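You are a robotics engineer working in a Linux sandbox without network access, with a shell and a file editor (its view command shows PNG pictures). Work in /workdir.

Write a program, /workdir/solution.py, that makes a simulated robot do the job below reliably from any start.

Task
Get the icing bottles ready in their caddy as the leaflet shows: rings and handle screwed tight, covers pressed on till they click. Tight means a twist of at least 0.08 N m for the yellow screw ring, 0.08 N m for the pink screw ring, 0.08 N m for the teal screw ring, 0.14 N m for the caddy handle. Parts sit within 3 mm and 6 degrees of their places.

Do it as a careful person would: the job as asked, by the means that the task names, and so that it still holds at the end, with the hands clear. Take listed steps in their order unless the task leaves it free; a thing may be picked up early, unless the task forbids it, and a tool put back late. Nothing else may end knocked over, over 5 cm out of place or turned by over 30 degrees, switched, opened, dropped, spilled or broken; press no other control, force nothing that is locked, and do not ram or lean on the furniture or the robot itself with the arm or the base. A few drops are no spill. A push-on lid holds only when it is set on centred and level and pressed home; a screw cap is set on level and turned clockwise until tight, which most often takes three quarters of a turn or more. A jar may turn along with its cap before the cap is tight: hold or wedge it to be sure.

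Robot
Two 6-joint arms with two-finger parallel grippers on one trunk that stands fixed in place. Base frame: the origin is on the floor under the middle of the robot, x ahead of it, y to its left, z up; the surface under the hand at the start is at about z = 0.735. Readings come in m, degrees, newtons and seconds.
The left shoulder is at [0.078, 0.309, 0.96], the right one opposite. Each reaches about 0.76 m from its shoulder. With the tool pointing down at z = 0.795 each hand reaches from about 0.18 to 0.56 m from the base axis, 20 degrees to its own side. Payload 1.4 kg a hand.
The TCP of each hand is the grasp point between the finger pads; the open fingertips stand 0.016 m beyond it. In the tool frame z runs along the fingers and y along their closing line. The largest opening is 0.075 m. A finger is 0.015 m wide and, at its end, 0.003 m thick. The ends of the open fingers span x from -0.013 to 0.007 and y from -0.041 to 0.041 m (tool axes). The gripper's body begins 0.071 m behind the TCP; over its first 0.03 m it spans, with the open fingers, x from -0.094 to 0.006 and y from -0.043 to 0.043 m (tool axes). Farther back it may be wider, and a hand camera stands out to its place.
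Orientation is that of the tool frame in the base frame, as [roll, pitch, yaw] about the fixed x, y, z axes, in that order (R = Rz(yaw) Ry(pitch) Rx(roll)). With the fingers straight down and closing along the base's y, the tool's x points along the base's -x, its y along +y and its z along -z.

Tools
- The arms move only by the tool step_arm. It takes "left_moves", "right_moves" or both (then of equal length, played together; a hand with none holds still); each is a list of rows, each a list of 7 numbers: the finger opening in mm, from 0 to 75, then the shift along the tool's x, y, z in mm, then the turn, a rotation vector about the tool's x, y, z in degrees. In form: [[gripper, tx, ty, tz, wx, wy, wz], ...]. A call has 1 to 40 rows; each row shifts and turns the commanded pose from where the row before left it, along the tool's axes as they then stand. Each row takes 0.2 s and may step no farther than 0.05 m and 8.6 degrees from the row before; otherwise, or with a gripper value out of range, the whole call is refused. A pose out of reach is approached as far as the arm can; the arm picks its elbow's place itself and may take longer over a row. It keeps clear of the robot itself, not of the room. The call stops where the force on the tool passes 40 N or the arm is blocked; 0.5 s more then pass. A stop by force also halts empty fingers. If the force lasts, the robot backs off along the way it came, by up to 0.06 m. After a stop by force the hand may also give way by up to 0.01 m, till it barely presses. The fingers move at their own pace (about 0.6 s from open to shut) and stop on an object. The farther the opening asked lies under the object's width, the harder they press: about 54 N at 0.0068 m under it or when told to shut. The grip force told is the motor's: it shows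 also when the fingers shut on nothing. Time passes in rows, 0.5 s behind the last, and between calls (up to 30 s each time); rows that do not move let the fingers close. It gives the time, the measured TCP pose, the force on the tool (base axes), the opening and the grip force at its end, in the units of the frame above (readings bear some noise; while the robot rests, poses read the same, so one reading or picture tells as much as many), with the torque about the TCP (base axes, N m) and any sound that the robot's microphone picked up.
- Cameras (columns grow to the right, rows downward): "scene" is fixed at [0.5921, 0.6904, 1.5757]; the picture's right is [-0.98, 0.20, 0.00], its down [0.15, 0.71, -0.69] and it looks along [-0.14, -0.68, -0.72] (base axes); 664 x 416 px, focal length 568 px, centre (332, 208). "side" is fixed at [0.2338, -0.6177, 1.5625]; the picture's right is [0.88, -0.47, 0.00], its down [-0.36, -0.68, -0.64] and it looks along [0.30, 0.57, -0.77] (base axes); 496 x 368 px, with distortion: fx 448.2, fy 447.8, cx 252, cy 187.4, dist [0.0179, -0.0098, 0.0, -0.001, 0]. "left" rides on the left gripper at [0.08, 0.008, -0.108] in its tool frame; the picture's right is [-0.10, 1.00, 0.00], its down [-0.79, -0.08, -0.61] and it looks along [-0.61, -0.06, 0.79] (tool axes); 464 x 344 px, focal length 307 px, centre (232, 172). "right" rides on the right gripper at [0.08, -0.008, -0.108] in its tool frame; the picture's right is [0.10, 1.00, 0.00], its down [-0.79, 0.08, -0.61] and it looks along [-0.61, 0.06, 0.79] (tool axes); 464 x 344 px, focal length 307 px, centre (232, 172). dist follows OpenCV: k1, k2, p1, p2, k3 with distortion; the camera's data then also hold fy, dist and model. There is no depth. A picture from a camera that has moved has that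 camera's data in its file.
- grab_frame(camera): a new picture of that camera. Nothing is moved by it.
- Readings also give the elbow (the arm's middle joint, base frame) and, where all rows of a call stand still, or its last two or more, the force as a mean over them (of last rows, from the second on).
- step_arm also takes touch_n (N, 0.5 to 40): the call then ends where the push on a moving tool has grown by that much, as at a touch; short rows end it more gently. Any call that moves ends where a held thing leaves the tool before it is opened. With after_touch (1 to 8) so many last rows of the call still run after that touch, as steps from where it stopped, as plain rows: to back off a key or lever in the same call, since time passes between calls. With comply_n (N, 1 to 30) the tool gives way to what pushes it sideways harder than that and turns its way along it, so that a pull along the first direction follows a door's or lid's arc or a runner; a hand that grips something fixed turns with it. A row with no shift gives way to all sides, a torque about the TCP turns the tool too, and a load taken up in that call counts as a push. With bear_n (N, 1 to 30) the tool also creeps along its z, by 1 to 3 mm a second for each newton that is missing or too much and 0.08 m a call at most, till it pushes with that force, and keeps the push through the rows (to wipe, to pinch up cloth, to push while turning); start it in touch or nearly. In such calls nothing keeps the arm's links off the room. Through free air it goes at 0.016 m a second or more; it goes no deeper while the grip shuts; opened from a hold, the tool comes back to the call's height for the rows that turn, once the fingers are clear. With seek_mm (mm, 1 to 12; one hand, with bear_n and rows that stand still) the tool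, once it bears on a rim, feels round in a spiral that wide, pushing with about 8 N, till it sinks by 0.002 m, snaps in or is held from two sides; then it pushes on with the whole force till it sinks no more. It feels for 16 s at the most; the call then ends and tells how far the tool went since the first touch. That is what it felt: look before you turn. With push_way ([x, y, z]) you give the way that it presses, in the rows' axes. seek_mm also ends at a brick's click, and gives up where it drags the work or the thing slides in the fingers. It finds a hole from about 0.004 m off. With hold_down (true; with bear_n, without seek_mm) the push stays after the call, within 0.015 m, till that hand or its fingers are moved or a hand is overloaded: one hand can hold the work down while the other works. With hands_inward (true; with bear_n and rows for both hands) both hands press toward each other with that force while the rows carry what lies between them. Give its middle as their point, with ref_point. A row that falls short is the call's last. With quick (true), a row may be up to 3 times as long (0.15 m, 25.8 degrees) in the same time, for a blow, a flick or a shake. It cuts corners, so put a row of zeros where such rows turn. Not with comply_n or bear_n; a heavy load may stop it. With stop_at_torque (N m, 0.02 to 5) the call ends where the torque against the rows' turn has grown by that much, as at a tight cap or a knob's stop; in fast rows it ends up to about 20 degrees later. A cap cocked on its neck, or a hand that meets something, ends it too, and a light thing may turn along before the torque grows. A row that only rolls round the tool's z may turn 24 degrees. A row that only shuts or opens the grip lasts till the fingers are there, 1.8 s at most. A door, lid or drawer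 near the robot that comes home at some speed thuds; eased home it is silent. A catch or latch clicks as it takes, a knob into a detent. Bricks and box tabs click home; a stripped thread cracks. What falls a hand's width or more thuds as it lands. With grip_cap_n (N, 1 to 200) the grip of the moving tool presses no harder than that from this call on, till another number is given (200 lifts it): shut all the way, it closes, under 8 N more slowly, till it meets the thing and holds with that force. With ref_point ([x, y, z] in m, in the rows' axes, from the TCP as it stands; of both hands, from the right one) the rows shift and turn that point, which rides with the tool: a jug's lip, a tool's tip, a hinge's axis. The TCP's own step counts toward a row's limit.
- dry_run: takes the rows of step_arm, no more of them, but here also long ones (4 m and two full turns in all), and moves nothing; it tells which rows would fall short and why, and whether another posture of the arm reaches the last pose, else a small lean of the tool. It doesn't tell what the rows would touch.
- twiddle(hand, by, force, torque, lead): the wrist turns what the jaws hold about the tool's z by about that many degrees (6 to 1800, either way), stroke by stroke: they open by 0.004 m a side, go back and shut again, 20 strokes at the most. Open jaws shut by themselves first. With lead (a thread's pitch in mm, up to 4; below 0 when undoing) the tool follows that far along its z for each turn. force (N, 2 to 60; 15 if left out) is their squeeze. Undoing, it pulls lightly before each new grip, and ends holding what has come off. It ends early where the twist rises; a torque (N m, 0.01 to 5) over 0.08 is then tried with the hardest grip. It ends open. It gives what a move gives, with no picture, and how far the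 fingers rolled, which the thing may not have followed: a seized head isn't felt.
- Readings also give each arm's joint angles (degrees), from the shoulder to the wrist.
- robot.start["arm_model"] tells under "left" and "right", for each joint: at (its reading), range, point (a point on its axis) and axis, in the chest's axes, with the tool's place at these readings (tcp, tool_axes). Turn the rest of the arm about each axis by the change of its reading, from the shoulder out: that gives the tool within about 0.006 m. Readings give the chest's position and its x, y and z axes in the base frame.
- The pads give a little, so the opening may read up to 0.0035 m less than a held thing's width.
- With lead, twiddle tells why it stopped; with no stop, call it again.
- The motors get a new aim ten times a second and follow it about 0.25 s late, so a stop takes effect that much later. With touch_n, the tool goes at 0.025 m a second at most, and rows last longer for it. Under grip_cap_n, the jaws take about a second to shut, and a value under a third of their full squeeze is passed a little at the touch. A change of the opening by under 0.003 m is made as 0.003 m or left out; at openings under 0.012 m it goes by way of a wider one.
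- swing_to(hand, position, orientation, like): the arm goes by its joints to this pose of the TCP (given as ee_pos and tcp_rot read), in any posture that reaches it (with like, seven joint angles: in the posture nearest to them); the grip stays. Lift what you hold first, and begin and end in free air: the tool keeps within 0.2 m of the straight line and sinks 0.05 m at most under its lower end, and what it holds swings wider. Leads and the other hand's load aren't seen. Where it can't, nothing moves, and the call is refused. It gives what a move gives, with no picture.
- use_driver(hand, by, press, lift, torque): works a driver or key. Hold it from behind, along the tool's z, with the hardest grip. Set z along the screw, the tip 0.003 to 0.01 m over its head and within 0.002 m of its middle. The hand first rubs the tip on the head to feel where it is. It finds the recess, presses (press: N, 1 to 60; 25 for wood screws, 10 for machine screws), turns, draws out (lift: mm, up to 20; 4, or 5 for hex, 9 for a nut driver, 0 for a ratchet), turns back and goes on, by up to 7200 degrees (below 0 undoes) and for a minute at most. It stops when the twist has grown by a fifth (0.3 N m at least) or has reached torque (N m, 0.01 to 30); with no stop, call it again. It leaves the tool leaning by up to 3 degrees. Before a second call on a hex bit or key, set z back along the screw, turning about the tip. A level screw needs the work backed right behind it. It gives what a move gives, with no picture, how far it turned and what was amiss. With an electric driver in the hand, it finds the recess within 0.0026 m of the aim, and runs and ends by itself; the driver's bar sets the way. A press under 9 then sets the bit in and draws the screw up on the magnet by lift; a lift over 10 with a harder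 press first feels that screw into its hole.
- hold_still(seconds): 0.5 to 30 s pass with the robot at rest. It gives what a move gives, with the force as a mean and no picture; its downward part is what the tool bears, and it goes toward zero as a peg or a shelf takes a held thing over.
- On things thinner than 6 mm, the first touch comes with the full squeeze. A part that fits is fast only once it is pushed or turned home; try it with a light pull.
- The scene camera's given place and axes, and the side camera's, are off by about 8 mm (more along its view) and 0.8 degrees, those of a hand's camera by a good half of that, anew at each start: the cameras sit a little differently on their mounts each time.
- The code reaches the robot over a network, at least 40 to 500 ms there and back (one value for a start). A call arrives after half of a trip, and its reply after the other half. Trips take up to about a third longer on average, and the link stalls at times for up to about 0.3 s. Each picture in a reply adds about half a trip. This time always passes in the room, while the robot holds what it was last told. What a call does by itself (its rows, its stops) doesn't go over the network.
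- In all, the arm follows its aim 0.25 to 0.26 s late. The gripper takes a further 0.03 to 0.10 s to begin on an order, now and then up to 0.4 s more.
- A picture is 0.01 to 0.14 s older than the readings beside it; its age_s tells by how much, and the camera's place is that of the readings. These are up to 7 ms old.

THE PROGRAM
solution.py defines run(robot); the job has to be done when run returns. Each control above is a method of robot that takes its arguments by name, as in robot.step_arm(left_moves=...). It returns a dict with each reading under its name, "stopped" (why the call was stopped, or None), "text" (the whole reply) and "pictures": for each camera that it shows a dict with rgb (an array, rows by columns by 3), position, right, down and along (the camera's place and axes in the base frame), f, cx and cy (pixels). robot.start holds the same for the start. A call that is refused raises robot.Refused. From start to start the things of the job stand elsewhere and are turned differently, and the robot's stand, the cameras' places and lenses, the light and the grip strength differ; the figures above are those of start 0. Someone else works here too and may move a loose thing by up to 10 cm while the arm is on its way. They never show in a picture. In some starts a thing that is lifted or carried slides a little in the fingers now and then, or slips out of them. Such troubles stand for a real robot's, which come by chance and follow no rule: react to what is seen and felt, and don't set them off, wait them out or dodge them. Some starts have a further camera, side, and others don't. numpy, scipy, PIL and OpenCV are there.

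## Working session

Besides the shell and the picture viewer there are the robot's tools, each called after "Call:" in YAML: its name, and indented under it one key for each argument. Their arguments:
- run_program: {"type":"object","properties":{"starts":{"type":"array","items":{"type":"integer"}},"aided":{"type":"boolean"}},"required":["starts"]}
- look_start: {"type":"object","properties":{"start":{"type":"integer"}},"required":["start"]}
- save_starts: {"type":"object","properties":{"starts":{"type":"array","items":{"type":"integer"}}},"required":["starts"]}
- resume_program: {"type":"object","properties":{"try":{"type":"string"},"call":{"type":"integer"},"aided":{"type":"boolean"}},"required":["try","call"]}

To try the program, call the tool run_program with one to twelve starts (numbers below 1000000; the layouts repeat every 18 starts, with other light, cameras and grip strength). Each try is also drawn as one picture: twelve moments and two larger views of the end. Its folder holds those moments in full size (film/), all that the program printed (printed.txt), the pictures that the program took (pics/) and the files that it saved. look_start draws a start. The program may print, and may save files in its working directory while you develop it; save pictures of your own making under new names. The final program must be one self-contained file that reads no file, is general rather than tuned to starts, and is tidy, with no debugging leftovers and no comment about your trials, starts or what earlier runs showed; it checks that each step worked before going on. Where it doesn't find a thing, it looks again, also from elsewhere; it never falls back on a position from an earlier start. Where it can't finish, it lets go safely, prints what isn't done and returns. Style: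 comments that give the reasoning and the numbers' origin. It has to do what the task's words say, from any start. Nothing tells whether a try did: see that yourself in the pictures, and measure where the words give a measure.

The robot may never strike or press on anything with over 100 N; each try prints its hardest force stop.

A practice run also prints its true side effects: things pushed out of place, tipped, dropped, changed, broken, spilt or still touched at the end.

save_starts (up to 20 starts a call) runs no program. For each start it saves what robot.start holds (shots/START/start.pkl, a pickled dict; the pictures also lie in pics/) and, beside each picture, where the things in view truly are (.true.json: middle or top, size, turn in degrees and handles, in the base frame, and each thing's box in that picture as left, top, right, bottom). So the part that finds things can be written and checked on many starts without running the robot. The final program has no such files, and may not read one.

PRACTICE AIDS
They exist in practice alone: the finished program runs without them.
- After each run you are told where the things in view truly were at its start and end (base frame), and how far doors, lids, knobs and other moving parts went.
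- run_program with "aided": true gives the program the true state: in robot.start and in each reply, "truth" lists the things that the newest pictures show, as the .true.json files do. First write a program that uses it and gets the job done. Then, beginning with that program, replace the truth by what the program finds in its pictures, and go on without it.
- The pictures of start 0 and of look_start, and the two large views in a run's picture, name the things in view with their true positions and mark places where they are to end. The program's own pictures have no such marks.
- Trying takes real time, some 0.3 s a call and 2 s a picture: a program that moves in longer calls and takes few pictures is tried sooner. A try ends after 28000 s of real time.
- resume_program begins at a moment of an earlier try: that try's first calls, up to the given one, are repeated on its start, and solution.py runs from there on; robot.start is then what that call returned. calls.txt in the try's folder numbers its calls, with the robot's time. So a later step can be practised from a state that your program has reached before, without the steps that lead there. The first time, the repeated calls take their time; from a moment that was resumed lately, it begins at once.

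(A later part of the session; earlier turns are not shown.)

```bash
cd /workdir; for s in 582 583 584 585 586 587; do echo "=== $s"; sed -n '/== step 1/,$p' runs/033_start$s/say.txt | grep -v "^  *fit\|watch" | cut -c1-220 | awk '!seen[$0]++' | head -42; done
```

```text
=== 582
== step 1 nozzle t 326 call 163
pick nozzle right lean 44 cost 3.0 rest None
  at [-0.2 -0.3  1.6] [-0.7 -0.1 -0.1]
  in hand [ 0.9 -0.0 -2.8 -0.0  0.3  0.1] width 17.7 0.47
  DISPLACED [ 575.0 -106.4  751.9] [ 17.0 -37.4   8.9] y116 t106 foot -11
  find nozzle [('0.30', 1, array([ 562.9, -251.3,  743.2])), ('0.29', 1, array([ 304.6, -117.2,  743.2])), ('0.27', 0, array([560.1, -66.2, 751.9])), ('0.24', 1, array([366.9, 258.9, 743.2]))] [ 17.0 -37.4   8.9] y116 t1
  find nozzle [('0.27', 1, array([ 302.9, -113.4,  743.3])), ('0.23', 1, array([360.4, 257.2, 743.2])), ('0.23', 0, array([565.2, -69.5, 751.9])), ('0.22', 1, array([370.1, 281.4, 743.2]))] [ 17.0 -37.4   8.9] y116 t106 
  find nozzle [('0.29', 1, array([ 304.8, -112.8,  743.2])), ('0.24', 0, array([ 499.6, -295.7,  751.9])), ('0.22', 1, array([360.0, 257.0, 743.2])), ('0.22', 0, array([565.2, -69.6, 751.8]))] [ 17.0 -37.4   8.9] y116 t1
  EXP T. the nozzle is not where it was
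TROUBLE no way was found to move the nozzle [None, None] [ 17.0 -37.4   8.9] y116 t106 foot -11
Traceback (most recent call last):
  File "solution.py", line 2587, in run
    persist(room, seats, seat)
    ~~~~~~~^^^^^^^^^^^^^^^^^^^
  File "solution.py", line 2682, in persist
    _persist(room,seats,seat)
    ~~~~~~~~^^^^^^^^^^^^^^^^^
  File "solution.py", line 2559, in persist
    raise trouble
  File "solution.py", line 2554, in persist
    mount(room, to_do(seats)[0])
    ~~~~~^^^^^^^^^^^^^^^^^^^^^^^
  File "solution.py", line 2468, in mount
    plan = fetch(room, seat)
  File "solution.py", line 2253, in fetch
    plan = Plan(room, seat.part, seat)
  File "solution.py", line 1787, in __init__
    raise Trouble(f"no way was found to move the {part.name}")
<run_path>.Trouble: no way was found to move the nozzle

=== 583
== step 1 nozzle t 318 call 169
pick nozzle right lean 4 cost 0.7 rest None
  at [-0.6  0.1 -1.7] [-1.7 -0.6  0.7]
  in hand [ 0.8  0.1  2.0  0.1 -0.2  0.0] width 17.7 0.36
  DISPLACED [ 620.9 -209.0  751.9] [ 0.9 12.0  8.9] y-108 t106 foot -11
  find nozzle [('0.44', 1, array([ 616.6, -216.2,  743.2])), ('0.31', 1, array([ 453.7, -506.7,  743.2])), ('0.26', 1, array([432.0, -78.4, 773.2])), ('0.19', 1, array([432.8, -58.1, 773.2]))] [ 0.9 12.0  8.9] y-108 t106
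pick nozzle right lean 31 cost 7.5 rest 1
TROUBLE the nozzle is not where it was [None, None] [-3.0  4.8  0.2] y-108 t106 foot -11
  find nozzle [('0.39', 1, array([ 617.2, -218.3,  743.2])), ('0.31', 1, array([426.4, -85.2, 773.2])), ('0.27', 1, array([455.4, -75.8, 773.2])), ('0.22', 1, array([ 636.1, -317.1,  743.2]))] [-3.0  4.8  0.2] y-108 t106
  find nozzle [('0.31', 0, array([ 621.7, -222.1,  751.8])), ('0.26', 1, array([427.0, -87.2, 773.2])), ('0.26', 1, array([454.7, -61.6, 773.2])), ('0.25', 1, array([ 635.3, -319.0,  743.2]))] [-3.0  4.8  0.2] y-108 t106
  find nozzle [('0.34', 1, array([327.1, 139.4, 743.2])), ('0.29', 1, array([429.3, -52.8, 773.2])), ('0.29', 0, array([ 250.9, -357.4,  751.8])), ('0.28', 0, array([ 621.5, -222.0,  751.8]))] [-3.0  4.8  0.2] y-108 t106
  find nozzle [('0.29', 1, array([ 627.9, -219.2,  743.2])), ('0.29', 1, array([426.2, -85.1, 773.2])), ('0.27', 1, array([454.9, -62.5, 773.2])), ('0.26', 1, array([432.8, -59.8, 773.2]))] [-3.0  4.8  0.2] y-108 t106 fo
  find nozzle [('0.25', 1, array([422.4, -83.8, 773.2])), ('0.23', 0, array([ 623.2, -218.1,  751.8])), ('0.22', 1, array([ 401.9, -300.0,  743.2])), ('0.16', 0, array([446.1, -67.0, 781.8]))] [-3.0  4.8  0.2] y-108 t106
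  find nozzle [('0.44', 0, array([ 629.0, -318.0,  751.8])), ('0.24', 0, array([ 251.2, -357.7,  751.8])), ('0.24', 1, array([436.2, -82.7, 773.2])), ('0.24', 0, array([ 447.7, -500.1,  751.9]))] [-3.0  4.8  0.2] y-108 t
  find nozzle [('0.33', 1, array([ 618.6, -219.8,  743.2])), ('0.27', 1, array([425.9, -84.3, 773.2])), ('0.27', 1, array([454.9, -62.2, 773.2])), ('0.21', 1, array([ 402.2, -300.1,  743.2]))] [-3.0  4.8  0.2] y-108 t106
  find nozzle [('0.29', 0, array([ 622.6, -220.5,  751.8])), ('0.26', 1, array([455.0, -61.8, 773.2])), ('0.26', 1, array([428.7, -84.3, 773.2])), ('0.23', 1, array([ 635.9, -317.3,  743.2]))] [-3.0  4.8  0.2] y-108 t106
  find nozzle [('0.36', 1, array([331.2, 136.3, 743.2])), ('0.34', 1, array([ 634.9, -312.5,  743.2])), ('0.27', 1, array([310.7, 161.5, 743.2])), ('0.27', 1, array([435.0, -84.3, 773.2]))] [-3.0  4.8  0.2] y-108 t106 fo
  find nozzle [('0.31', 1, array([ 616.8, -216.3,  743.3])), ('0.25', 1, array([423.2, -83.3, 773.2])), ('0.24', 1, array([451.8, -55.2, 773.2])), ('0.17', 1, array([ 449.1, -491.3,  743.2]))] [-3.0  4.8  0.2] y-108 t106
  find nozzle [('0.26', 1, array([455.0, -62.1, 773.2])), ('0.23', 1, array([429.2, -85.0, 773.2])), ('0.20', 0, array([ 622.9, -216.9,  751.8])), ('0.17', 1, array([ 637.3, -230.2,  743.2]))] [-3.0  4.8  0.2] y-108 t106
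  find nozzle [('0.31', 1, array([403.1, -24.8, 773.2])), ('0.31', 1, array([ 634.7, -312.9,  743.2])), ('0.30', 1, array([348.8, 120.1, 743.2])), ('0.27', 1, array([ 243.4, -354.4,  743.2]))] [-3.0  4.8  0.2] y-108 t106
  find nozzle [('0.34', 1, array([ 618.3, -219.9,  743.2])), ('0.28', 1, array([455.1, -62.5, 773.2])), ('0.25', 1, array([425.0, -85.1, 773.2])), ('0.23', 1, array([ 635.8, -317.5,  743.2]))] [-3.0  4.8  0.2] y-108 t106
  find nozzle [('0.34', 1, array([ 619.0, -220.8,  743.2])), ('0.25', 1, array([421.9, -83.8, 773.2])), ('0.20', 1, array([453.7, -59.7, 773.2])), ('0.15', 1, array([ 404.4, -303.0,  743.2]))] [-3.0  4.8  0.2] y-108 t106
  find nozzle [('0.33', 1, array([ 635.4, -311.9,  743.2])), ('0.31', 1, array([ 629.0, -217.7,  743.2])), ('0.27', 1, array([430.6, -77.7, 773.2])), ('0.25', 1, array([435.8, -49.1, 773.2]))] [-3.0  4.8  0.2] y-108 t106
pick nozzle right lean 29 cost 9.0 rest 1
  at [-0.7  0.1 -2.3] [0.7 0.1 0.3]
  grip width 20.1 of 18.0 force 13.5
  in hand [ 0.3  0.1 -0.0 -0.0  3.6 -0.0] width 20.1 0.25
  in hand [ 0.6 -0.0 -0.4 -0.0  3.5 -0.1] width 20.1 0.24
  put down [0.1 0.6 0.3] [-3.0 -0.3  1.7] [-0.5 -1.5  4.8]
pick nozzle left lean 3 cost 7.0 rest 1
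TROUBLE the nozzle is not where it was [None, None] [-1.7 23.4  0.2] y-22 t106 foot -11
  find nozzle [('0.31', 1, array([427.7, -81.6, 773.2])), ('0.31', 1, array([432.3, -48.0, 773.2])), ('0.29', 1, array([453.4, -71.3, 773.2])), ('0.24', 0, array([265.5, -45.4, 751.9]))] [-1.7 23.4  0.2] y-22 t106 foot -
  find nozzle [('0.33', 1, array([427.3, -82.7, 773.2])), ('0.31', 1, array([432.5, -48.7, 773.2])), ('0.28', 1, array([453.8, -71.5, 773.2])), ('0.28', 1, array([ 420.9, -113.2,  773.2]))] [-1.7 23.4  0.2] y-22 t106 foo
  find nozzle [('0.57', 0, array([ 248.1, -358.5,  751.9])), ('0.32', 1, array([431.6, -49.4, 773.2])), ('0.29', 1, array([431.4, -77.8, 773.2])), ('0.28', 1, array([455.3, -71.5, 773.2]))] [-1.7 23.4  0.2] y-22 t106 foo
  find nozzle [('0.33', 1, array([433.2, -49.3, 773.2])), ('0.31', 1, array([429.1, -81.9, 773.2])), ('0.30', 1, array([453.9, -72.5, 773.2])), ('0.23', 1, array([407.3, -11.0, 773.2]))] [-1.7 23.4  0.2] y-22 t106 foot -
  find nozzle [('0.37', 1, array([427.7, -83.0, 773.2])), ('0.35', 1, array([433.4, -48.8, 773.1])), ('0.25', 1, array([407.3, -11.3, 773.2])), ('0.23', 1, array([345.3, -39.5, 743.2]))] [-1.7 23.4  0.2] y-22 t106 foot -
  find nozzle [('0.56', 0, array([ 248.1, -358.2,  751.9])), ('0.33', 1, array([431.2, -49.9, 773.2])), ('0.32', 1, array([523.1, -67.3, 773.2])), ('0.31', 0, array([ 450.9, -498.5,  751.8]))] [-1.7 23.4  0.2] y-22 t106 
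  find nozzle [('0.33', 1, array([427.6, -83.0, 773.2])), ('0.32', 1, array([432.1, -49.6, 773.2])), ('0.27', 1, array([ 289.6, -145.3,  743.2])), ('0.26', 0, array([265.7, -45.8, 751.9]))] [-1.7 23.4  0.2] y-22 t106 foo
  find nozzle [('0.37', 1, array([427.9, -83.0, 773.2])), ('0.37', 1, array([432.6, -49.1, 773.1])), ('0.29', 1, array([268.0, -48.9, 743.2])), ('0.27', 1, array([ 289.4, -145.2,  743.2]))] [-1.7 23.4  0.2] y-22 t106 foo
  find nozzle [('0.56', 0, array([ 248.1, -358.5,  751.9])), ('0.30', 1, array([330.9, 135.9, 743.2])), ('0.28', 1, array([436.3, -83.5, 773.1])), ('0.27', 1, array([456.6, -58.7, 773.2]))] [-1.7 23.4  0.2] y-22 t106 foo
  find nozzle [('0.30', 1, array([433.2, -47.3, 773.2])), ('0.28', 1, array([427.9, -82.5, 773.2])), ('0.26', 0, array([265.7, -46.5, 751.9])), ('0.22', 1, array([ 293.6, -144.6,  743.2]))] [-1.7 23.4  0.2] y-22 t106 foo
  find nozzle [('0.34', 1, array([432.9, -49.3, 773.2])), ('0.31', 1, array([427.9, -83.1, 773.2])), ('0.24', 0, array([265.5, -47.8, 751.8])), ('0.22', 1, array([ 293.8, -144.4,  743.2]))] [-1.7 23.4  0.2] y-22 t106 foo
=== 584
== step 1 nozzle t 338 call 168
pick nozzle left lean 44 cost 2.6 rest None
  EXP T. the nozzle is not where it was
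pick nozzle left lean 40 cost 2.5 rest None
  at [-0.1 -0.7  1.0] [ 0.6  1.7 -0.2]
  in hand [ 0.3  0.0  0.0  0.2  0.1 -0.2] width 17.7 0.48
  lead 0 [1.4 0.8] [1.4 0.8]
  in hand [ 2.9 -0.0  2.7  0.1 -1.6 -0.1] width 17.4 0.42
  over [ 0.6 -2.8 14.9 -1.4 -0.9  0.4]
  in hand [ 2.9  0.0  2.7  0.1 -1.4 -0.1] width 17.4 0.39
  over [-1.2 -0.4  8.3  0.3  0.0 -0.2]
  dropped [ 0.0  0.6 -2.4  0.9 -0.2  0.0] [-0.7  0.3 -0.1] [-0.4 -0.7 -0.8] y55 t8 foot 107
  slid [ 1.2 -1.9  0.2 -0.0  0.2  0.3] [-1.8  0.4  0.4] [ 0.6 -0.9 -0.4] y55 t1 foot 102
  entered [ 0.7 -1.1 -0.3 -0.3 -0.0  0.2] [ 0.4  0.4 -0.9] [ 0.5 -0.8 -0.9] y55 t1 foot 102
  in hand [ 3.2  0.0  2.4  0.1 -2.9 -0.1] width 17.4 0.32
  seen [-0.2 -0.3  0.5 -1.8 -0.5  0.8]
  final [-0.1 -0.3  0.1 -0.0 -0.2 -0.0] 0.32 [-1.4  0.3 -0.8] y54 t0 foot 102
=== 585
== step 1 nozzle t 318 call 166
pick nozzle left lean 12 cost 0.9 rest None
  at [-0.4  0.9 -0.7] [-0.3 -0.1  0.2]
  in hand [ 0.4 -0.1  0.4  0.1  1.9  0.0] width 17.6 0.48
  DISPLACED [589.4 204.4 751.9] [19.4 11.4  8.9] y34 t106 foot -9
  find nozzle [('0.36', 1, array([589.1, 198.7, 743.3])), ('0.34', 1, array([460.6,  58.8, 773.2])), ('0.32', 1, array([485.9,  69.0, 773.2])), ('0.31', 1, array([480.7, 103.6, 773.2]))] [19.4 11.4  8.9] y34 t106 foot -9
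  find nozzle [('0.39', 0, array([684.1, -66.0, 751.8])), ('0.34', 1, array([569.9, 193.7, 743.2])), ('0.34', 1, array([485.5,  70.5, 773.2])), ('0.28', 1, array([589.5, 197.4, 743.3]))] [19.4 11.4  8.9] y34 t106 foot -9
  find nozzle [('0.39', 0, array([684.6, -67.1, 751.6])), ('0.33', 1, array([485.4,  70.4, 773.2])), ('0.29', 1, array([354.7,  34.5, 743.3])), ('0.28', 1, array([569.4, 193.7, 743.3]))] [19.4 11.4  8.9] y34 t106 foot -9
  EXP T. the nozzle is not where it was
TROUBLE no way was found to move the nozzle [None, None] [19.4 11.4  8.9] y34 t106 foot -9
Traceback (most recent call last):
  File "solution.py", line 2587, in run
    persist(room, seats, seat)
    ~~~~~~~^^^^^^^^^^^^^^^^^^^
  File "solution.py", line 2682, in persist
    _persist(room,seats,seat)
    ~~~~~~~~^^^^^^^^^^^^^^^^^
  File "solution.py", line 2559, in persist
    raise trouble
  File "solution.py", line 2554, in persist
    mount(room, to_do(seats)[0])
    ~~~~~^^^^^^^^^^^^^^^^^^^^^^^
  File "solution.py", line 2468, in mount
    plan = fetch(room, seat)
  File "solution.py", line 2253, in fetch
    plan = Plan(room, seat.part, seat)
  File "solution.py", line 1787, in __init__
    raise Trouble(f"no way was found to move the {part.name}")
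<run_path>.Trouble: no way was found to move the nozzle

=== 586
== step 1 nozzle t 389 call 170
pick nozzle left lean 28 cost 1.7 rest None
  at [ 1.6 -1.0  2.4] [1.1 0.6 0.4]
  grip width 20.5 of 18.0 force 8.9
  EXP T. the nozzle is not where it was
  lead 0 [0.9 inf] [0.9 inf]
TROUBLE the nozzle is not where it was [None, None] [   2.4 -151.7  126.8] y71 t0 foot 0
  final [-1.0 -1.4 -1.2  0.2  0.0  0.0] 0.13 [   9.2 -154.3  101.8] y71 t0 foot 0
  final [-1.0 -2.4  0.6 -1.4 -0.2  0.0] 0.14 [   9.1 -154.6  101.8] y71 t0 foot 0
  find nozzle [('0.45', 0, array([553.1, 207.3, 751.8])), ('0.36', 1, array([504.9,  33.9, 773.2])), ('0.35', 1, array([320.0, 144.0, 743.2])), ('0.33', 1, array([500.3,  65.0, 773.2]))] [   6.9 -154.7  102.4] y71 t0 foo
  at [0.6 0.0 2.7] [-1.0  0.6 -0.5]
  grip width 19.8 of 18.0 force 13.2
  in hand [-0.2  0.1 -2.7 -0.1  0.5  0.0] width 19.8 0.48
  lead 0 [1.0 inf] [1.0 inf]
  in hand [-0.8  0.0 -1.7  0.1  0.8 -0.0] width 19.8 0.45
  over [ 2.0  0.1 17.4 -0.6  0.6  0.1]
  in hand [-2.2 -0.1 -1.1  0.1  0.7 -0.1] width 19.8 0.42
  over [ 0.1  0.8  5.2 -0.2  0.5  0.1]
  dropped [ 0.0  0.0  0.0 -0.4  0.7  0.0] [-1.6  1.2  0.6] [1.5 1.8 0.1] y28 t10 foot 109
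  slid [ 1.3 -0.0  1.4 -0.3 -0.2 -0.2] [-3.6  2.0 -1.6] [1.4 1.5 0.3] y28 t4 foot 102
  entered [ 0.8 -0.1  0.1 -0.2 -0.6 -0.1] [ 1.6 -1.3  0.0] [ 0.7  1.7 -0.1] y28 t0 foot 102
  in hand [-0.6 -0.0 -2.5 -0.1  1.7  0.0] width 19.8 0.42
  seen [-1.3 -0.6  1.0 -0.7  0.3 -0.0]
  final [-0.7 -0.3  0.9 -0.6  0.7  0.0] 0.32 [-0.6  1.8 -0.6] y28 t0 foot 102
=== 587
== step 1 nozzle t 383 call 165
pick nozzle right lean 28 cost 1.8 rest None
  at [-0.9  0.1 -0.2] [-1.1  0.0  1.1]
  in hand [ 0.0 -0.1  0.1 -0.2  0.1  0.1] width 17.7 0.45
  DISPLACED [ 597.0 -298.8  751.9] [-22.0  43.2   8.9] y31 t106 foot -11
  find nozzle [('0.36', 1, array([ 482.5, -345.8,  743.2])), ('0.24', 1, array([ 597.3, -320.8,  743.3])), ('0.18', 1, array([ 556.6, -194.5,  743.2])), ('0.15', 1, array([ 595.5, -178.1,  743.2]))] [-22.0  43.2   8.9] y
  find nozzle [('0.38', 1, array([ 482.5, -345.8,  743.2])), ('0.33', 1, array([ 600.3, -182.0,  743.2])), ('0.21', 1, array([ 565.9, -190.1,  743.2])), ('0.18', 1, array([ 604.0, -347.1,  743.2]))] [-22.0  43.2   8.9] y
  find nozzle [('0.33', 1, array([ 478.6, -332.7,  743.2])), ('0.31', 1, array([ 602.0, -184.5,  743.1])), ('0.24', 0, array([ 501.7, -394.4,  752.0])), ('0.23', 1, array([625.8, -99.4, 743.1]))] [-22.0  43.2   8.9] y31 
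  EXP T. the nozzle is not where it was
TROUBLE no way was found to move the nozzle [None, None] [-22.0  43.2   8.9] y31 t106 foot -11
Traceback (most recent call last):
  File "solution.py", line 2587, in run
    persist(room, seats, seat)
    ~~~~~~~^^^^^^^^^^^^^^^^^^^
  File "solution.py", line 2682, in persist
    _persist(room,seats,seat)
    ~~~~~~~~^^^^^^^^^^^^^^^^^
  File "solution.py", line 2559, in persist
    raise trouble
  File "solution.py", line 2554, in persist
    mount(room, to_do(seats)[0])
    ~~~~~^^^^^^^^^^^^^^^^^^^^^^^
  File "solution.py", line 2468, in mount
    plan = fetch(room, seat)
  File "solution.py", line 2253, in fetch
    plan = Plan(room, seat.part, seat)
  File "solution.py", line 1787, in __init__
    raise Trouble(f"no way was found to move the {part.name}")
<run_path>.Trouble: no way was found to move the nozzle
```

```bash
cd /workdir && cat src/b_vis.py; cat src/spy.py | head -70
```

```text
# ---------------------------------------------------------------- shapes, frames and fitting them to pictures

class Piece:
    """A bit of a part (corners in mm): a convex solid, a flat rim that faces one way, or an open line.

    look tells what lies inside its outline: "any", "dark" (darker than outside), a colour, or None if it only hides.
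    """

    def __init__(self, corners, look, facing=None, line=False):
        self.corners, self.look, self.facing, self.line = np.asarray(corners, float) * MM, look, facing, line
        self.middle = self.corners.mean(0)
        self.radius = norm(self.corners - self.middle).max()
        solid = facing is None and not line
        self.planes = np.unique(ConvexHull(self.corners).equations.round(5), axis=0) if solid else None


def lathe(profile, n=32, at=(0, 0)):
    """Points on rings round an upright axis, each ring given as (radius, z)."""
    angles = np.arange(n) * 2 * math.pi / n
    return [(at[0] + r * math.cos(a), at[1] + r * math.sin(a), z) for r, z in profile for a in angles]


def octagons(profile, at=(0, 0)):
    """The corners of level squares with cut corners, each given as (half width, cut, z)."""
    return [(at[0] + sx * a, at[1] + sy * b, z) for half, cut, z in profile for sx in (-1, 1) for sy in (-1, 1)
            for a, b in ((half, half - cut), (half - cut, half))]


def twists_of(T):
    """Motion (shift at the origin, turn) per shift along and turn about each of a pose's own axes."""
    R = T[:3, :3]
    return np.block([[R, np.cross(T[:3, 3], R.T).T], [np.zeros((3, 3)), R]])


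class Frame:
    """A pose relative to a parent, and how far it may be off."""

    def __init__(self, local, parent=None, shape=(), mm=0, deg=0):
        self.local, self.parent, self.shape = local, parent, shape
        self.expect(mm, deg)

    def expect(self, mm=0, deg=0):
        """Let fits move the frame by about so much, along and about its own axes, from where it is now."""
        self.prior = self.local
        self.sigma = np.r_[np.broadcast_to(mm, 3) * MM, np.broadcast_to(deg, 3) * DEG]

    @property
    def T(self):
        return self.local if self.parent is None else self.parent.T @ self.local

    def unknowns(self):
        """What can move this frame, each with the motion (shift at the origin, turn) that its six numbers give."""
        return (self.parent.unknowns() if self.parent else []) + ([(self, twists_of(self.T))] if self.sigma.any() else [])

    def offset(self):
        return step_of(inv(self.prior) @ self.local)

    def correct(self, step):
        self.local = self.local @ nudge(step)


@contextmanager
def held_fast(frames):
    """Keep fits from moving these frames for a while."""
    saved = [(frame, frame.sigma) for frame in frames]
    for frame, _ in saved:
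        frame.sigma = np.zeros(6)
    try:
        yield
    finally:
        for frame, sigma in saved:
            frame.sigma = sigma


class Rider:
    """A frame as it rode on its parent at one moment; all riders of a frame share its relative pose."""

    def __init__(self, frame, parent):
        self.frame, self.parent, self.shape = frame, parent, frame.shape

    @property
    def T(self):
        return self.parent.T @ self.frame.local

    def unknowns(self):
        return self.parent.unknowns() + ([(self.frame, twists_of(self.T))] if self.frame.sigma.any() else [])


class TrueChain(Chain):
    """An arm as it truly stands: each joint is some degrees off its reading, by an amount that fits can find.

    Pictures of known places show the tool's position to be read rightly in one posture, with the hand pointing down
    ahead of the shoulder, whatever these amounts are. So they come with a shift of the whole arm that cancels them there.
    """

    def __init__(self, side):
        super().__init__(side)
        self.plain, self.sigma = Chain(side), np.zeros(6)
        self.tcp = self.tcp + (0, 0, 2.7 * MM)
        self.stand = self.base @ nudge([1.3 * MM, 0, -1.6 * MM, -0.12 * DEG * side, -0.87 * DEG, 0])
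        self.gauge = shift(0.393, -0.291 * side, 0.97) @ TOOL_DOWN
        self.gauge_q = self.plain.ik(self.gauge)
        self.correct(np.zeros(6))

    def offset(self):
        return self.zero

    def correct(self, step):
        self.zero = self.zero + step
        error = self.plain.fk(self.gauge_q + self.zero)[:3, 3] - self.gauge[:3, 3]
        self.base = shift(*-error) @ self.stand
        self.base_shift = -self.plain.jacobian(self.gauge_q, self.gauge[:3, 3]) * np.repeat([1, 0], 3)[:, None]

    def joint_room(self, q):
        """How far the nearest joint is from its limit, or the elbow from straight (rad); below 0 if out of reach."""
        # The wrist's pitch lags more and more over the last degrees of its range, so these don't count.
        room = np.minimum(q - LOW, HIGH - 5 * DEG * (np.arange(6) == PITCH) - q).min(-1)
        # The shift doesn't make the arm any longer, so the elbow may truly be straighter than it reads.
        turret, shoulder, elbow = np.moveaxis((q + self.zero)[..., :PITCH], -1, 0)
        out, up = (UPPER * part(shoulder) + FORE * part(shoulder + elbow - FORE_BEND) for part in (np.sin, np.cos))
        wrist = np.stack([out * np.cos(turret), out * np.sin(turret) * self.side, up], -1) + (self.base - self.stand)[:3, 3]
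        bend = np.minimum(q[..., ELBOW] - FORE_BEND - 8 * DEG, bend_for(norm(wrist)) - 5 * DEG)
        return np.nan_to_num(np.minimum(room, bend / 2), nan=-1.0)


class Posture:
    """The tool's pose at given joint angles; it can be a frame's parent."""

    def __init__(self, chain, q):
        self.chain, self.q, self.zero = chain, q, None

    @property
    def T(self):
        if self.zero is not self.chain.zero:
            self.zero, self.tool = self.chain.zero, self.chain.fk(self.q)
        return self.tool

    def unknowns(self):
        return [(self.chain, self.chain.twists(self.q) + self.chain.base_shift)] if self.chain.sigma.any() else []


# Colours are told by a = ln(red/green), b = ln(green/blue), by how red a wood is (a - 0.71 b) and by ln(brightness), once
# the picture is balanced so that the table reads TABLE_COLOUR. The ranges enclose pixels sampled from each material.
TABLE_COLOUR = np.array([200.0, 165.0, 115.0])
ANY = (-9, 9)
COLOURS = {
    "table": ((0.06, 0.3), (0.235, 0.5), (-0.15, -0.005), (4.6, 9)),
    "glare": ((0, 0.3), (0.1, 0.5), (-9, 0.02), (5.25, 9)),
    "brown": ((0.15, 0.45), (0.16, 0.5), (0, 0.2), (3.4, 5.35)),
    "yellow": ((-0.05, 0.32), (0.6, 9), ANY, (4, 9)),
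    "pink": ((0.28, 9), (-0.2, 0.19), (0.2, 9), (4.3, 9)),
    "teal": ((-9, -0.25), (-0.02, 0.4), ANY, (3.6, 9)),
    "blue": ((-9, -0.12), (-0.6, -0.06), ANY, (3.4, 9)),
    "white": ((-0.08, 0.11), (-0.08, 0.19), ANY, (4.75, 9)),
    "grey": ((-0.1, 0.2), (-0.12, 0.255), ANY, (4.1, 9)),
}


def ramp(value, low, high):
    """0 up to low, 1 from high on, rising evenly between."""
    return np.clip((value - low) / (high - low), 0, 1)


def tones(rgb):
    """The four measures of COLOURS. The 8 that is added keeps the grain of dark pixels from counting as a hue."""
    red, green, blue = np.moveaxis(np.log(rgb + 8), -1, 0)
    return red - green, green - blue, red - 1.71 * green + 0.71 * blue, np.maximum(np.maximum(red, green), blue)


def likeness(tone, look):
    """0 to 1: how well tones lie within a colour's ranges, whose borders are blurred by about the pixels' noise."""
    like = 1.0
    for value, (low, high), soft in zip(tone, COLOURS[look], (0.03, 0.03, 0.02, 0.12)):
        like = like * ramp(np.minimum(value - low, high - value), -soft, soft)
    return like


def white_balance(pictures):
    """The gains that give the table, the commonest bright orange in the pictures, its known hue."""
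    rgb = np.vstack([pic.rgb[::4, ::4].reshape(-1, 3) for pic in pictures]).astype(np.float32)
    a, b, _, bright = tones(rgb)
    wood = (np.abs(a - 0.18) < 0.13) & (np.abs(b - 0.35) < 0.14) & (bright > 5.05) & (rgb.max(1) < 250)
    gain = TABLE_COLOUR / np.median(rgb[wood], 0) if wood.sum() > 500 else np.ones(3)
    return gain / gain.mean()


class Picture:
    """A picture and the frame of the camera that took it. hiders are the bodies that ride before that camera."""

    def __init__(self, data, frame, hiders=(), gain=(1, 1, 1)):
        self.frame, self.hiders, self.gain, self.maps = frame, list(hiders), np.float32(gain), {}
        self.f = data["f"]
        self.centre = np.array([data["cx"], data["cy"]]) - 0.5
        self.rgb = cv2.GaussianBlur(np.asarray(data["rgb"], np.uint8), (0, 0), 0.6)
        self.size = np.array(self.rgb.shape[1::-1])

    def map(self, look):
        """For each pixel, 0 to 255: how much it is of a colour, an "edge", or a dark "spot"."""
        if look not in self.maps:
            rgb = self.rgb * self.gain
            shade = np.log(rgb.mean(2) + 25)
            if look == "edge":
                like = ramp(np.hypot(*np.gradient(cv2.GaussianBlur(shade, (0, 0), 1.0))), 0.015, 0.09)
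            elif look == "spot":
                like = ramp(cv2.morphologyEx(shade, cv2.MORPH_BLACKHAT, np.ones((11, 11))), 0.12, 0.36)
            else:
                like = likeness(tones(cv2.GaussianBlur(rgb, (0, 0), 0.6)), look)
            self.maps[look] = (255 * like).astype(np.uint8)
        return self.maps[look]

    @property
    def eye(self):
        return self.frame.T[:3, 3]

    def project(self, points):
        """The pixels and the depths of points."""
        Q = apply(inv(self.frame.T), points)
        return Q[..., :2] / np.maximum(Q[..., 2:], MM) * self.f + self.centre, Q[..., 2]

    def ray(self, uv):
        xy = (np.asarray(uv, float) - self.centre) / self.f
        return np.concatenate([xy, np.ones(xy.shape[:-1] + (1,))], -1) @ self.frame.T[:3, :3].T

    def on_level(self, uv, z):
        """Where the sight lines of pixels meet a level plane."""
        way = self.ray(uv)
        return self.eye + way * ((z - self.eye[Z]) / way[..., Z:])

    def sample(self, uv):
        return pick(self.rgb, uv) * self.gain


def pick(image, uv):
    """The image's values at any array of places. OpenCV takes them in rows of limited length."""
    flat = uv.reshape(-1, 2).astype(np.float32)
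    rows = np.pad(flat, ((0, -len(flat) % 256 or 256), (0, 0))).reshape(-1, 256, 2)
    values = cv2.remap(image, rows, None, cv2.INTER_LINEAR, borderMode=cv2.BORDER_REPLICATE)
    return values.reshape((-1,) + image.shape[2:])[:len(flat)].reshape(uv.shape[:-1] + image.shape[2:]).astype(np.float32)


def hidden_by(piece, eyes, points, grow):
    """Which of the sight lines from the eyes to the points (in the piece's frame) pass through the piece."""
    eyes, length = np.broadcast_to(eyes, points.shape), norm(points - eyes)
    way = (points - eyes) / length[:, None]
    along = np.clip((way * (piece.middle - eyes)).sum(1), 0, length)
    near = norm(eyes + way * along[:, None] - piece.middle) < piece.radius + grow
    hidden = np.zeros(len(points), bool)
    if near.any():
        normals = piece.planes[:, :3].T
        slope = way[near] @ normals
        cut = (grow - eyes[near] @ normals - piece.planes[:, 3]) / np.where(np.abs(slope) < 1e-9, 1e-9, slope)
        enter = np.where(slope < 0, cut, 0).max(1).clip(0)
        leave = np.where(slope >= 0, cut, np.inf).min(1)
        hidden[near] = enter < np.minimum(leave, length[near] - MM - 3 * max(grow, 0))
    return hidden


def unhidden(eyes, points, bodies, grow):
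    """Which sight lines pass all the bodies with some room to spare."""
    eyes, clear = np.broadcast_to(eyes, points.shape), np.ones(len(points), bool)
    for body in bodies:
        into = inv(body.T)
        for piece in body.shape:
            if piece.planes is not None and clear.any():
                clear[clear] = ~hidden_by(piece, apply(into, eyes[clear]), apply(into, points[clear]), grow)
    return clear


def in_sight(pic, points, others):
    """Which points lie in the picture with none of the other bodies before them."""
    uv, depth = pic.project(points)
    keep = (depth > 0.01) & (uv > 3).all(1) & (uv < pic.size - 4).all(1)
    keep[keep] = unhidden(pic.eye, points[keep], others, 1.2 * MM)
    return keep


def outline(pic, body, others=(), spacing=2.0):
    """Visible outline points of a body in its own frame, their outward normals in the picture, their piece numbers."""
    T = body.T
    eye = apply(inv(T), pic.eye)
    P, N, K = [np.zeros((0, 3))], [np.zeros((0, 2))], [np.zeros(0, int)]
    for k, piece in enumerate(body.shape):
        # Lines are the edges of a hand as its own camera sees them.
        if (piece.look is None or piece.line != (body in pic.hiders)
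                or piece.facing is not None and unit(eye - piece.middle) @ piece.facing < 0.15):
            continue
        uv, depth = pic.project(apply(T, piece.corners))
        if depth.min() < 0.01 or (uv.max(0) < 0).any() or (uv.min(0) > pic.size).any():
            continue
        if piece.line:
            a = np.arange(len(uv) - 1)
            b = a + 1
        else:
            a = cv2.convexHull(uv.astype(np.float32), returnPoints=False).ravel()
            b = np.roll(a, -1)
        edge = uv[b] - uv[a]
        length = norm(edge) + 1e-9
        run = np.r_[0, np.cumsum(length)]
        s = np.arange(spacing / 2, run[-1], max(spacing, run[-1] / 160))
        i = np.searchsorted(run, s) - 1
        t = ((s - run[i]) / length[i])[:, None]
        t = t * depth[a[i], None] / (t * depth[a[i], None] + (1 - t) * depth[b[i], None])
        points = piece.corners[a[i]] * (1 - t) + piece.corners[b[i]] * t
        seen = np.ones(len(s), bool)
        # A rim lies in its body's surface, so it is tested a little above that.
        probe = points if piece.facing is None else points + piece.facing * 1.5 * MM
        for own in body.shape:
            if own is not piece and own.planes is not None and not piece.line:
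                seen &= ~hidden_by(own, eye, probe, -0.1 * MM)
        P.append(points[seen])
        N.append((np.column_stack([edge[i, 1], -edge[i, 0]]) / length[i, None])[seen])
        K.append(np.full(seen.sum(), k))
    P, N, K = np.vstack(P), np.vstack(N), np.concatenate(K)
    keep = in_sight(pic, apply(T, P), [other for other in list(others) + pic.hiders if other is not body])
    return P[keep], N[keep], K[keep]


def edges_near(pic, body, uv, N, K, reach):
    """Along each outline normal, in half pixels: where the picture has edges, and how much each is like the part's."""
    s = np.arange(-reach - 2.5, reach + 2.6, 0.5)
    line = uv[:, None] + N[:, None] * s[None, :, None]
    across = np.column_stack([N[:, 1], -N[:, 0]])[:, None]
    colour = sum(pic.sample(line + across * k) for k in (-1, 0, 1)) / 3
    change = (colour[:, 2:] - colour[:, :-2])[:, 4:-4]
    slope = norm(change)
    contrast = slope / (colour.mean(2)[:, 5:-5] + 40)
    # Wood grain and noise stay under a contrast of about 0.07.
    weight = contrast ** 2 / (contrast ** 2 + 0.07 ** 2) * (0.7 + 0.5 * np.minimum(contrast, 0.6))
    looks = np.array([piece.look for piece in body.shape])[K]
    for look in set(looks):
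        rows = looks == look
        if look == "dark":
            weight[rows] *= change[rows].sum(2) > 0
        elif look != "any":
            like = likeness(tones(colour[rows]), look)
            weight[rows] *= 0.1 + 0.9 * np.clip(like[:, :-10] - 0.8 * like[:, 10:], 0, 1)
    before, here, after = slope[:, :-2], slope[:, 1:-1], slope[:, 2:]
    fraction = np.clip(0.5 * (before - after) / np.minimum(before - 2 * here + after, -1e-9), -1, 1)
    return s[6:-6] + 0.5 * fraction, ((here >= before) & (here > after)) * weight[:, 1:-1]


def fit(pairs, others=(), reaches=(10, 6, 3, 2)):
    """Move all uncertain frames until each (picture, body) outline lies on the picture's edges.

    Edges are looked for within each reach (pixels) in turn. Returns for each pair how well each point is borne out, 0 to 1.
    """
    index = {}
    for pic, body in pairs:
        for unknown, _ in pic.frame.unknowns() + body.unknowns():
            index.setdefault(unknown, 6 * len(index))
    sigma = np.concatenate([np.zeros(0)] + [unknown.sigma for unknown in index])
    support = [np.zeros(0)] * len(pairs)
    for reach in reaches:
        seen = []
        for i, (pic, body) in enumerate(pairs):
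            P, N, K = outline(pic, body, others)
            support[i] = np.zeros(0)
            if len(P) >= 3:
                uv = pic.project(apply(body.T, P))[0]
                seen.append((i, P, N, uv) + edges_near(pic, body, uv, N, K, reach + 1))
        for width in np.maximum(reach * np.array([0.6, 0.4, 0.3]), 0.6):
            H, pulls = np.eye(len(sigma)), np.zeros(len(sigma))
            for i, P, N, first_uv, at, score in seen:
                pic, body = pairs[i]
                points = apply(body.T, P)
                uv, depth = pic.project(points)
                miss = at - ((uv - first_uv) * N).sum(1)[:, None]
                like = score / (1 + (miss / width) ** 2) ** 2
                best = np.arange(len(like)), like.argmax(1)
                support[i] = like[best]
                rate = np.column_stack([N, -(N * (uv - pic.centre)).sum(1) / pic.f]) * (pic.f / depth)[:, None]
                rate = rate @ pic.frame.T[:3, :3].T
                rate = np.hstack([rate, np.cross(points, rate)])
                moves = np.zeros((6, len(sigma)))
                for sign, frame in ((1, body), (-1, pic.frame)):
                    for unknown, twists in frame.unknowns():
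                        moves[:, index[unknown]:index[unknown] + 6] += sign * twists
                moves *= sigma
                # Neighbouring points share their errors, so four of them count as one.
                weight = support[i] / (4 * max(0.6, width / 2) ** 2)
                H += moves.T @ (rate.T @ (rate * weight[:, None])) @ moves
                pulls += moves.T @ (rate.T @ (weight * miss[best]))
            if index:
                off = np.concatenate([unknown.offset() for unknown in index]) / np.where(sigma > 0, sigma, np.inf)
                step = np.linalg.solve(H, pulls - off) * sigma
                for unknown, k in index.items():
                    unknown.correct(step[k:k + 6])
    return support


import pickle as _pk, traceback as _tb, time as _time, os as _os, sys as _sys, types as _ty
class Spy:
    """development only: logs every call"""
    def __init__(s,robot):
        s._r=robot; s.start=robot.start; s.Refused=robot.Refused; s._f=open('log.pkl','wb'); s.n=0; s.seen={}; s.last=robot.start; s.truth=robot.start.get('truth'); s._put('start',{},robot.start)
    def _put(s,name,k,r):
        r=dict(r); r['cpu']=_time.process_time(); r['n']=s.n
        if 'time_s' in r: s.last=r
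        if r.get('truth') and name=='grab_frame': s.truth=r['truth']
        for t in r.get('truth') or []:
            if s.n<140: s.seen[t['name'],tuple(t['centre'])]=t
        if 'pictures' in r: r['pictures']={c:{a:b for a,b in d.items() if a!='rgb'} for c,d in r['pictures'].items()}
        _pk.dump((name,k,r),s._f); s._f.flush()
    def note(s,tag,data=None): _pk.dump(('note',tag,data),s._f)
    def __getattr__(s,name):
        f=getattr(s._r,name)
        def call(**k):
            try: r=f(**k)
            except s.Refused as e:
                _pk.dump(('refused',name,(k,str(e))),s._f); raise
            s.n+=1; s._put(name,k,r); return r
        return call
class _P(_pk.Pickler):
    def persistent_id(s,o):
        if isinstance(o,type) and globals().get(o.__name__) is o: return o.__name__
        if type(o).__name__ in('Spy','Fake','Replay'): return 'robot'
    def reducer_override(s,o):
        if type(o).__name__=='Picture': return (_blank,(type(o),),dict(o.__dict__,maps={}))
        if globals().get(type(o).__name__) is type(o): return (_blank,(type(o),),o.__dict__)
        return NotImplemented
import copyreg as _cr
def _blank(c): return object.__new__(c)
class _P(_P):
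    def persistent_id(s,o): return '_blank' if o is _blank else super().persistent_id(o)
def dump(o,f): _P(open(f,'wb')).dump(o)
def undump(f,robot=None):
    class U(_pk.Unpickler):
        def persistent_load(s,p): return robot if p=='robot' else globals()[p]
    return U(open(f,'rb')).load()
_log=[None]
def say(*a):
    if _log[0] is None: _log[0]=open('say.txt','w')
    print(*a,file=_log[0],flush=True)
U6=np.repeat([MM,DEG],3); np.set_printoptions(precision=1,suppress=True,linewidth=200,floatmode='fixed')
_NAMES={'bottle caddy':'caddy','piping nozzle':'nozzle','nozzle cover':'cover','caddy handle':'handle','nozzle brush':'brush'}
def tname(t): return _NAMES.get(t['name'],t['name'].replace(' icing','').replace(' screw',''))
def true_of(robot,part,fresh=False):
    T=[t for t in (robot.last.get('truth') if fresh else robot.truth) or [] if tname(t)==part.name]
    return min(T,key=lambda t:norm(part.middle-t['centre'])) if T else None
def tstr(robot,part,fresh=False):
    t=true_of(robot,part,fresh)
    return '-' if t is None else '%s y%d t%d foot %.0f'%((part.middle-t['centre'])/MM,t['yaw'],t['tilt'],(t['foot_top_z'][0]-TABLE_Z)/MM)
_nfit=[0]
def say_fit(room,pairs,support):
    robot=room.arms[0].robot; pics=list(dict.fromkeys(p for p,_ in pairs)); parts=list(dict.fromkeys(b for _,b in pairs))
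    say('   fit@%d'%robot.n,' '.join('%s %s'%(b.kind[:3],'/'.join('%.2f(%d)'%(s.mean() if len(s) else 0,len(s)) for (p,c),s in zip(pairs,support) if c is b)) for b in parts if hasattr(b,'kind')),'fix',*[p.frame.parent.local[:3,3]/MM for p in pics],'| err',tstr(robot,parts[0]))
    _os.makedirs('fits',exist_ok=True)
    for k,pic in enumerate(pics):
        im=cv2.resize(pic.rgb,None,fx=2,fy=2,interpolation=cv2.INTER_CUBIC)
        for b in parts:
            P=outline(pic,b,room.bodies,3)[0]
            for p in pic.project(apply(b.T,P))[0]: cv2.circle(im,(int((p[0]*2+.5)*16),int((p[1]*2+.5)*16)),12,(255,0,0),-1,cv2.LINE_AA,4)
        cv2.imwrite('fits/%04d_%d.jpg'%(robot.n,k),im[::-1,::-1,::-1])

Arm.force=property(lambda s:np.array(s.reply[s.hand+"_contact_force"]))
```

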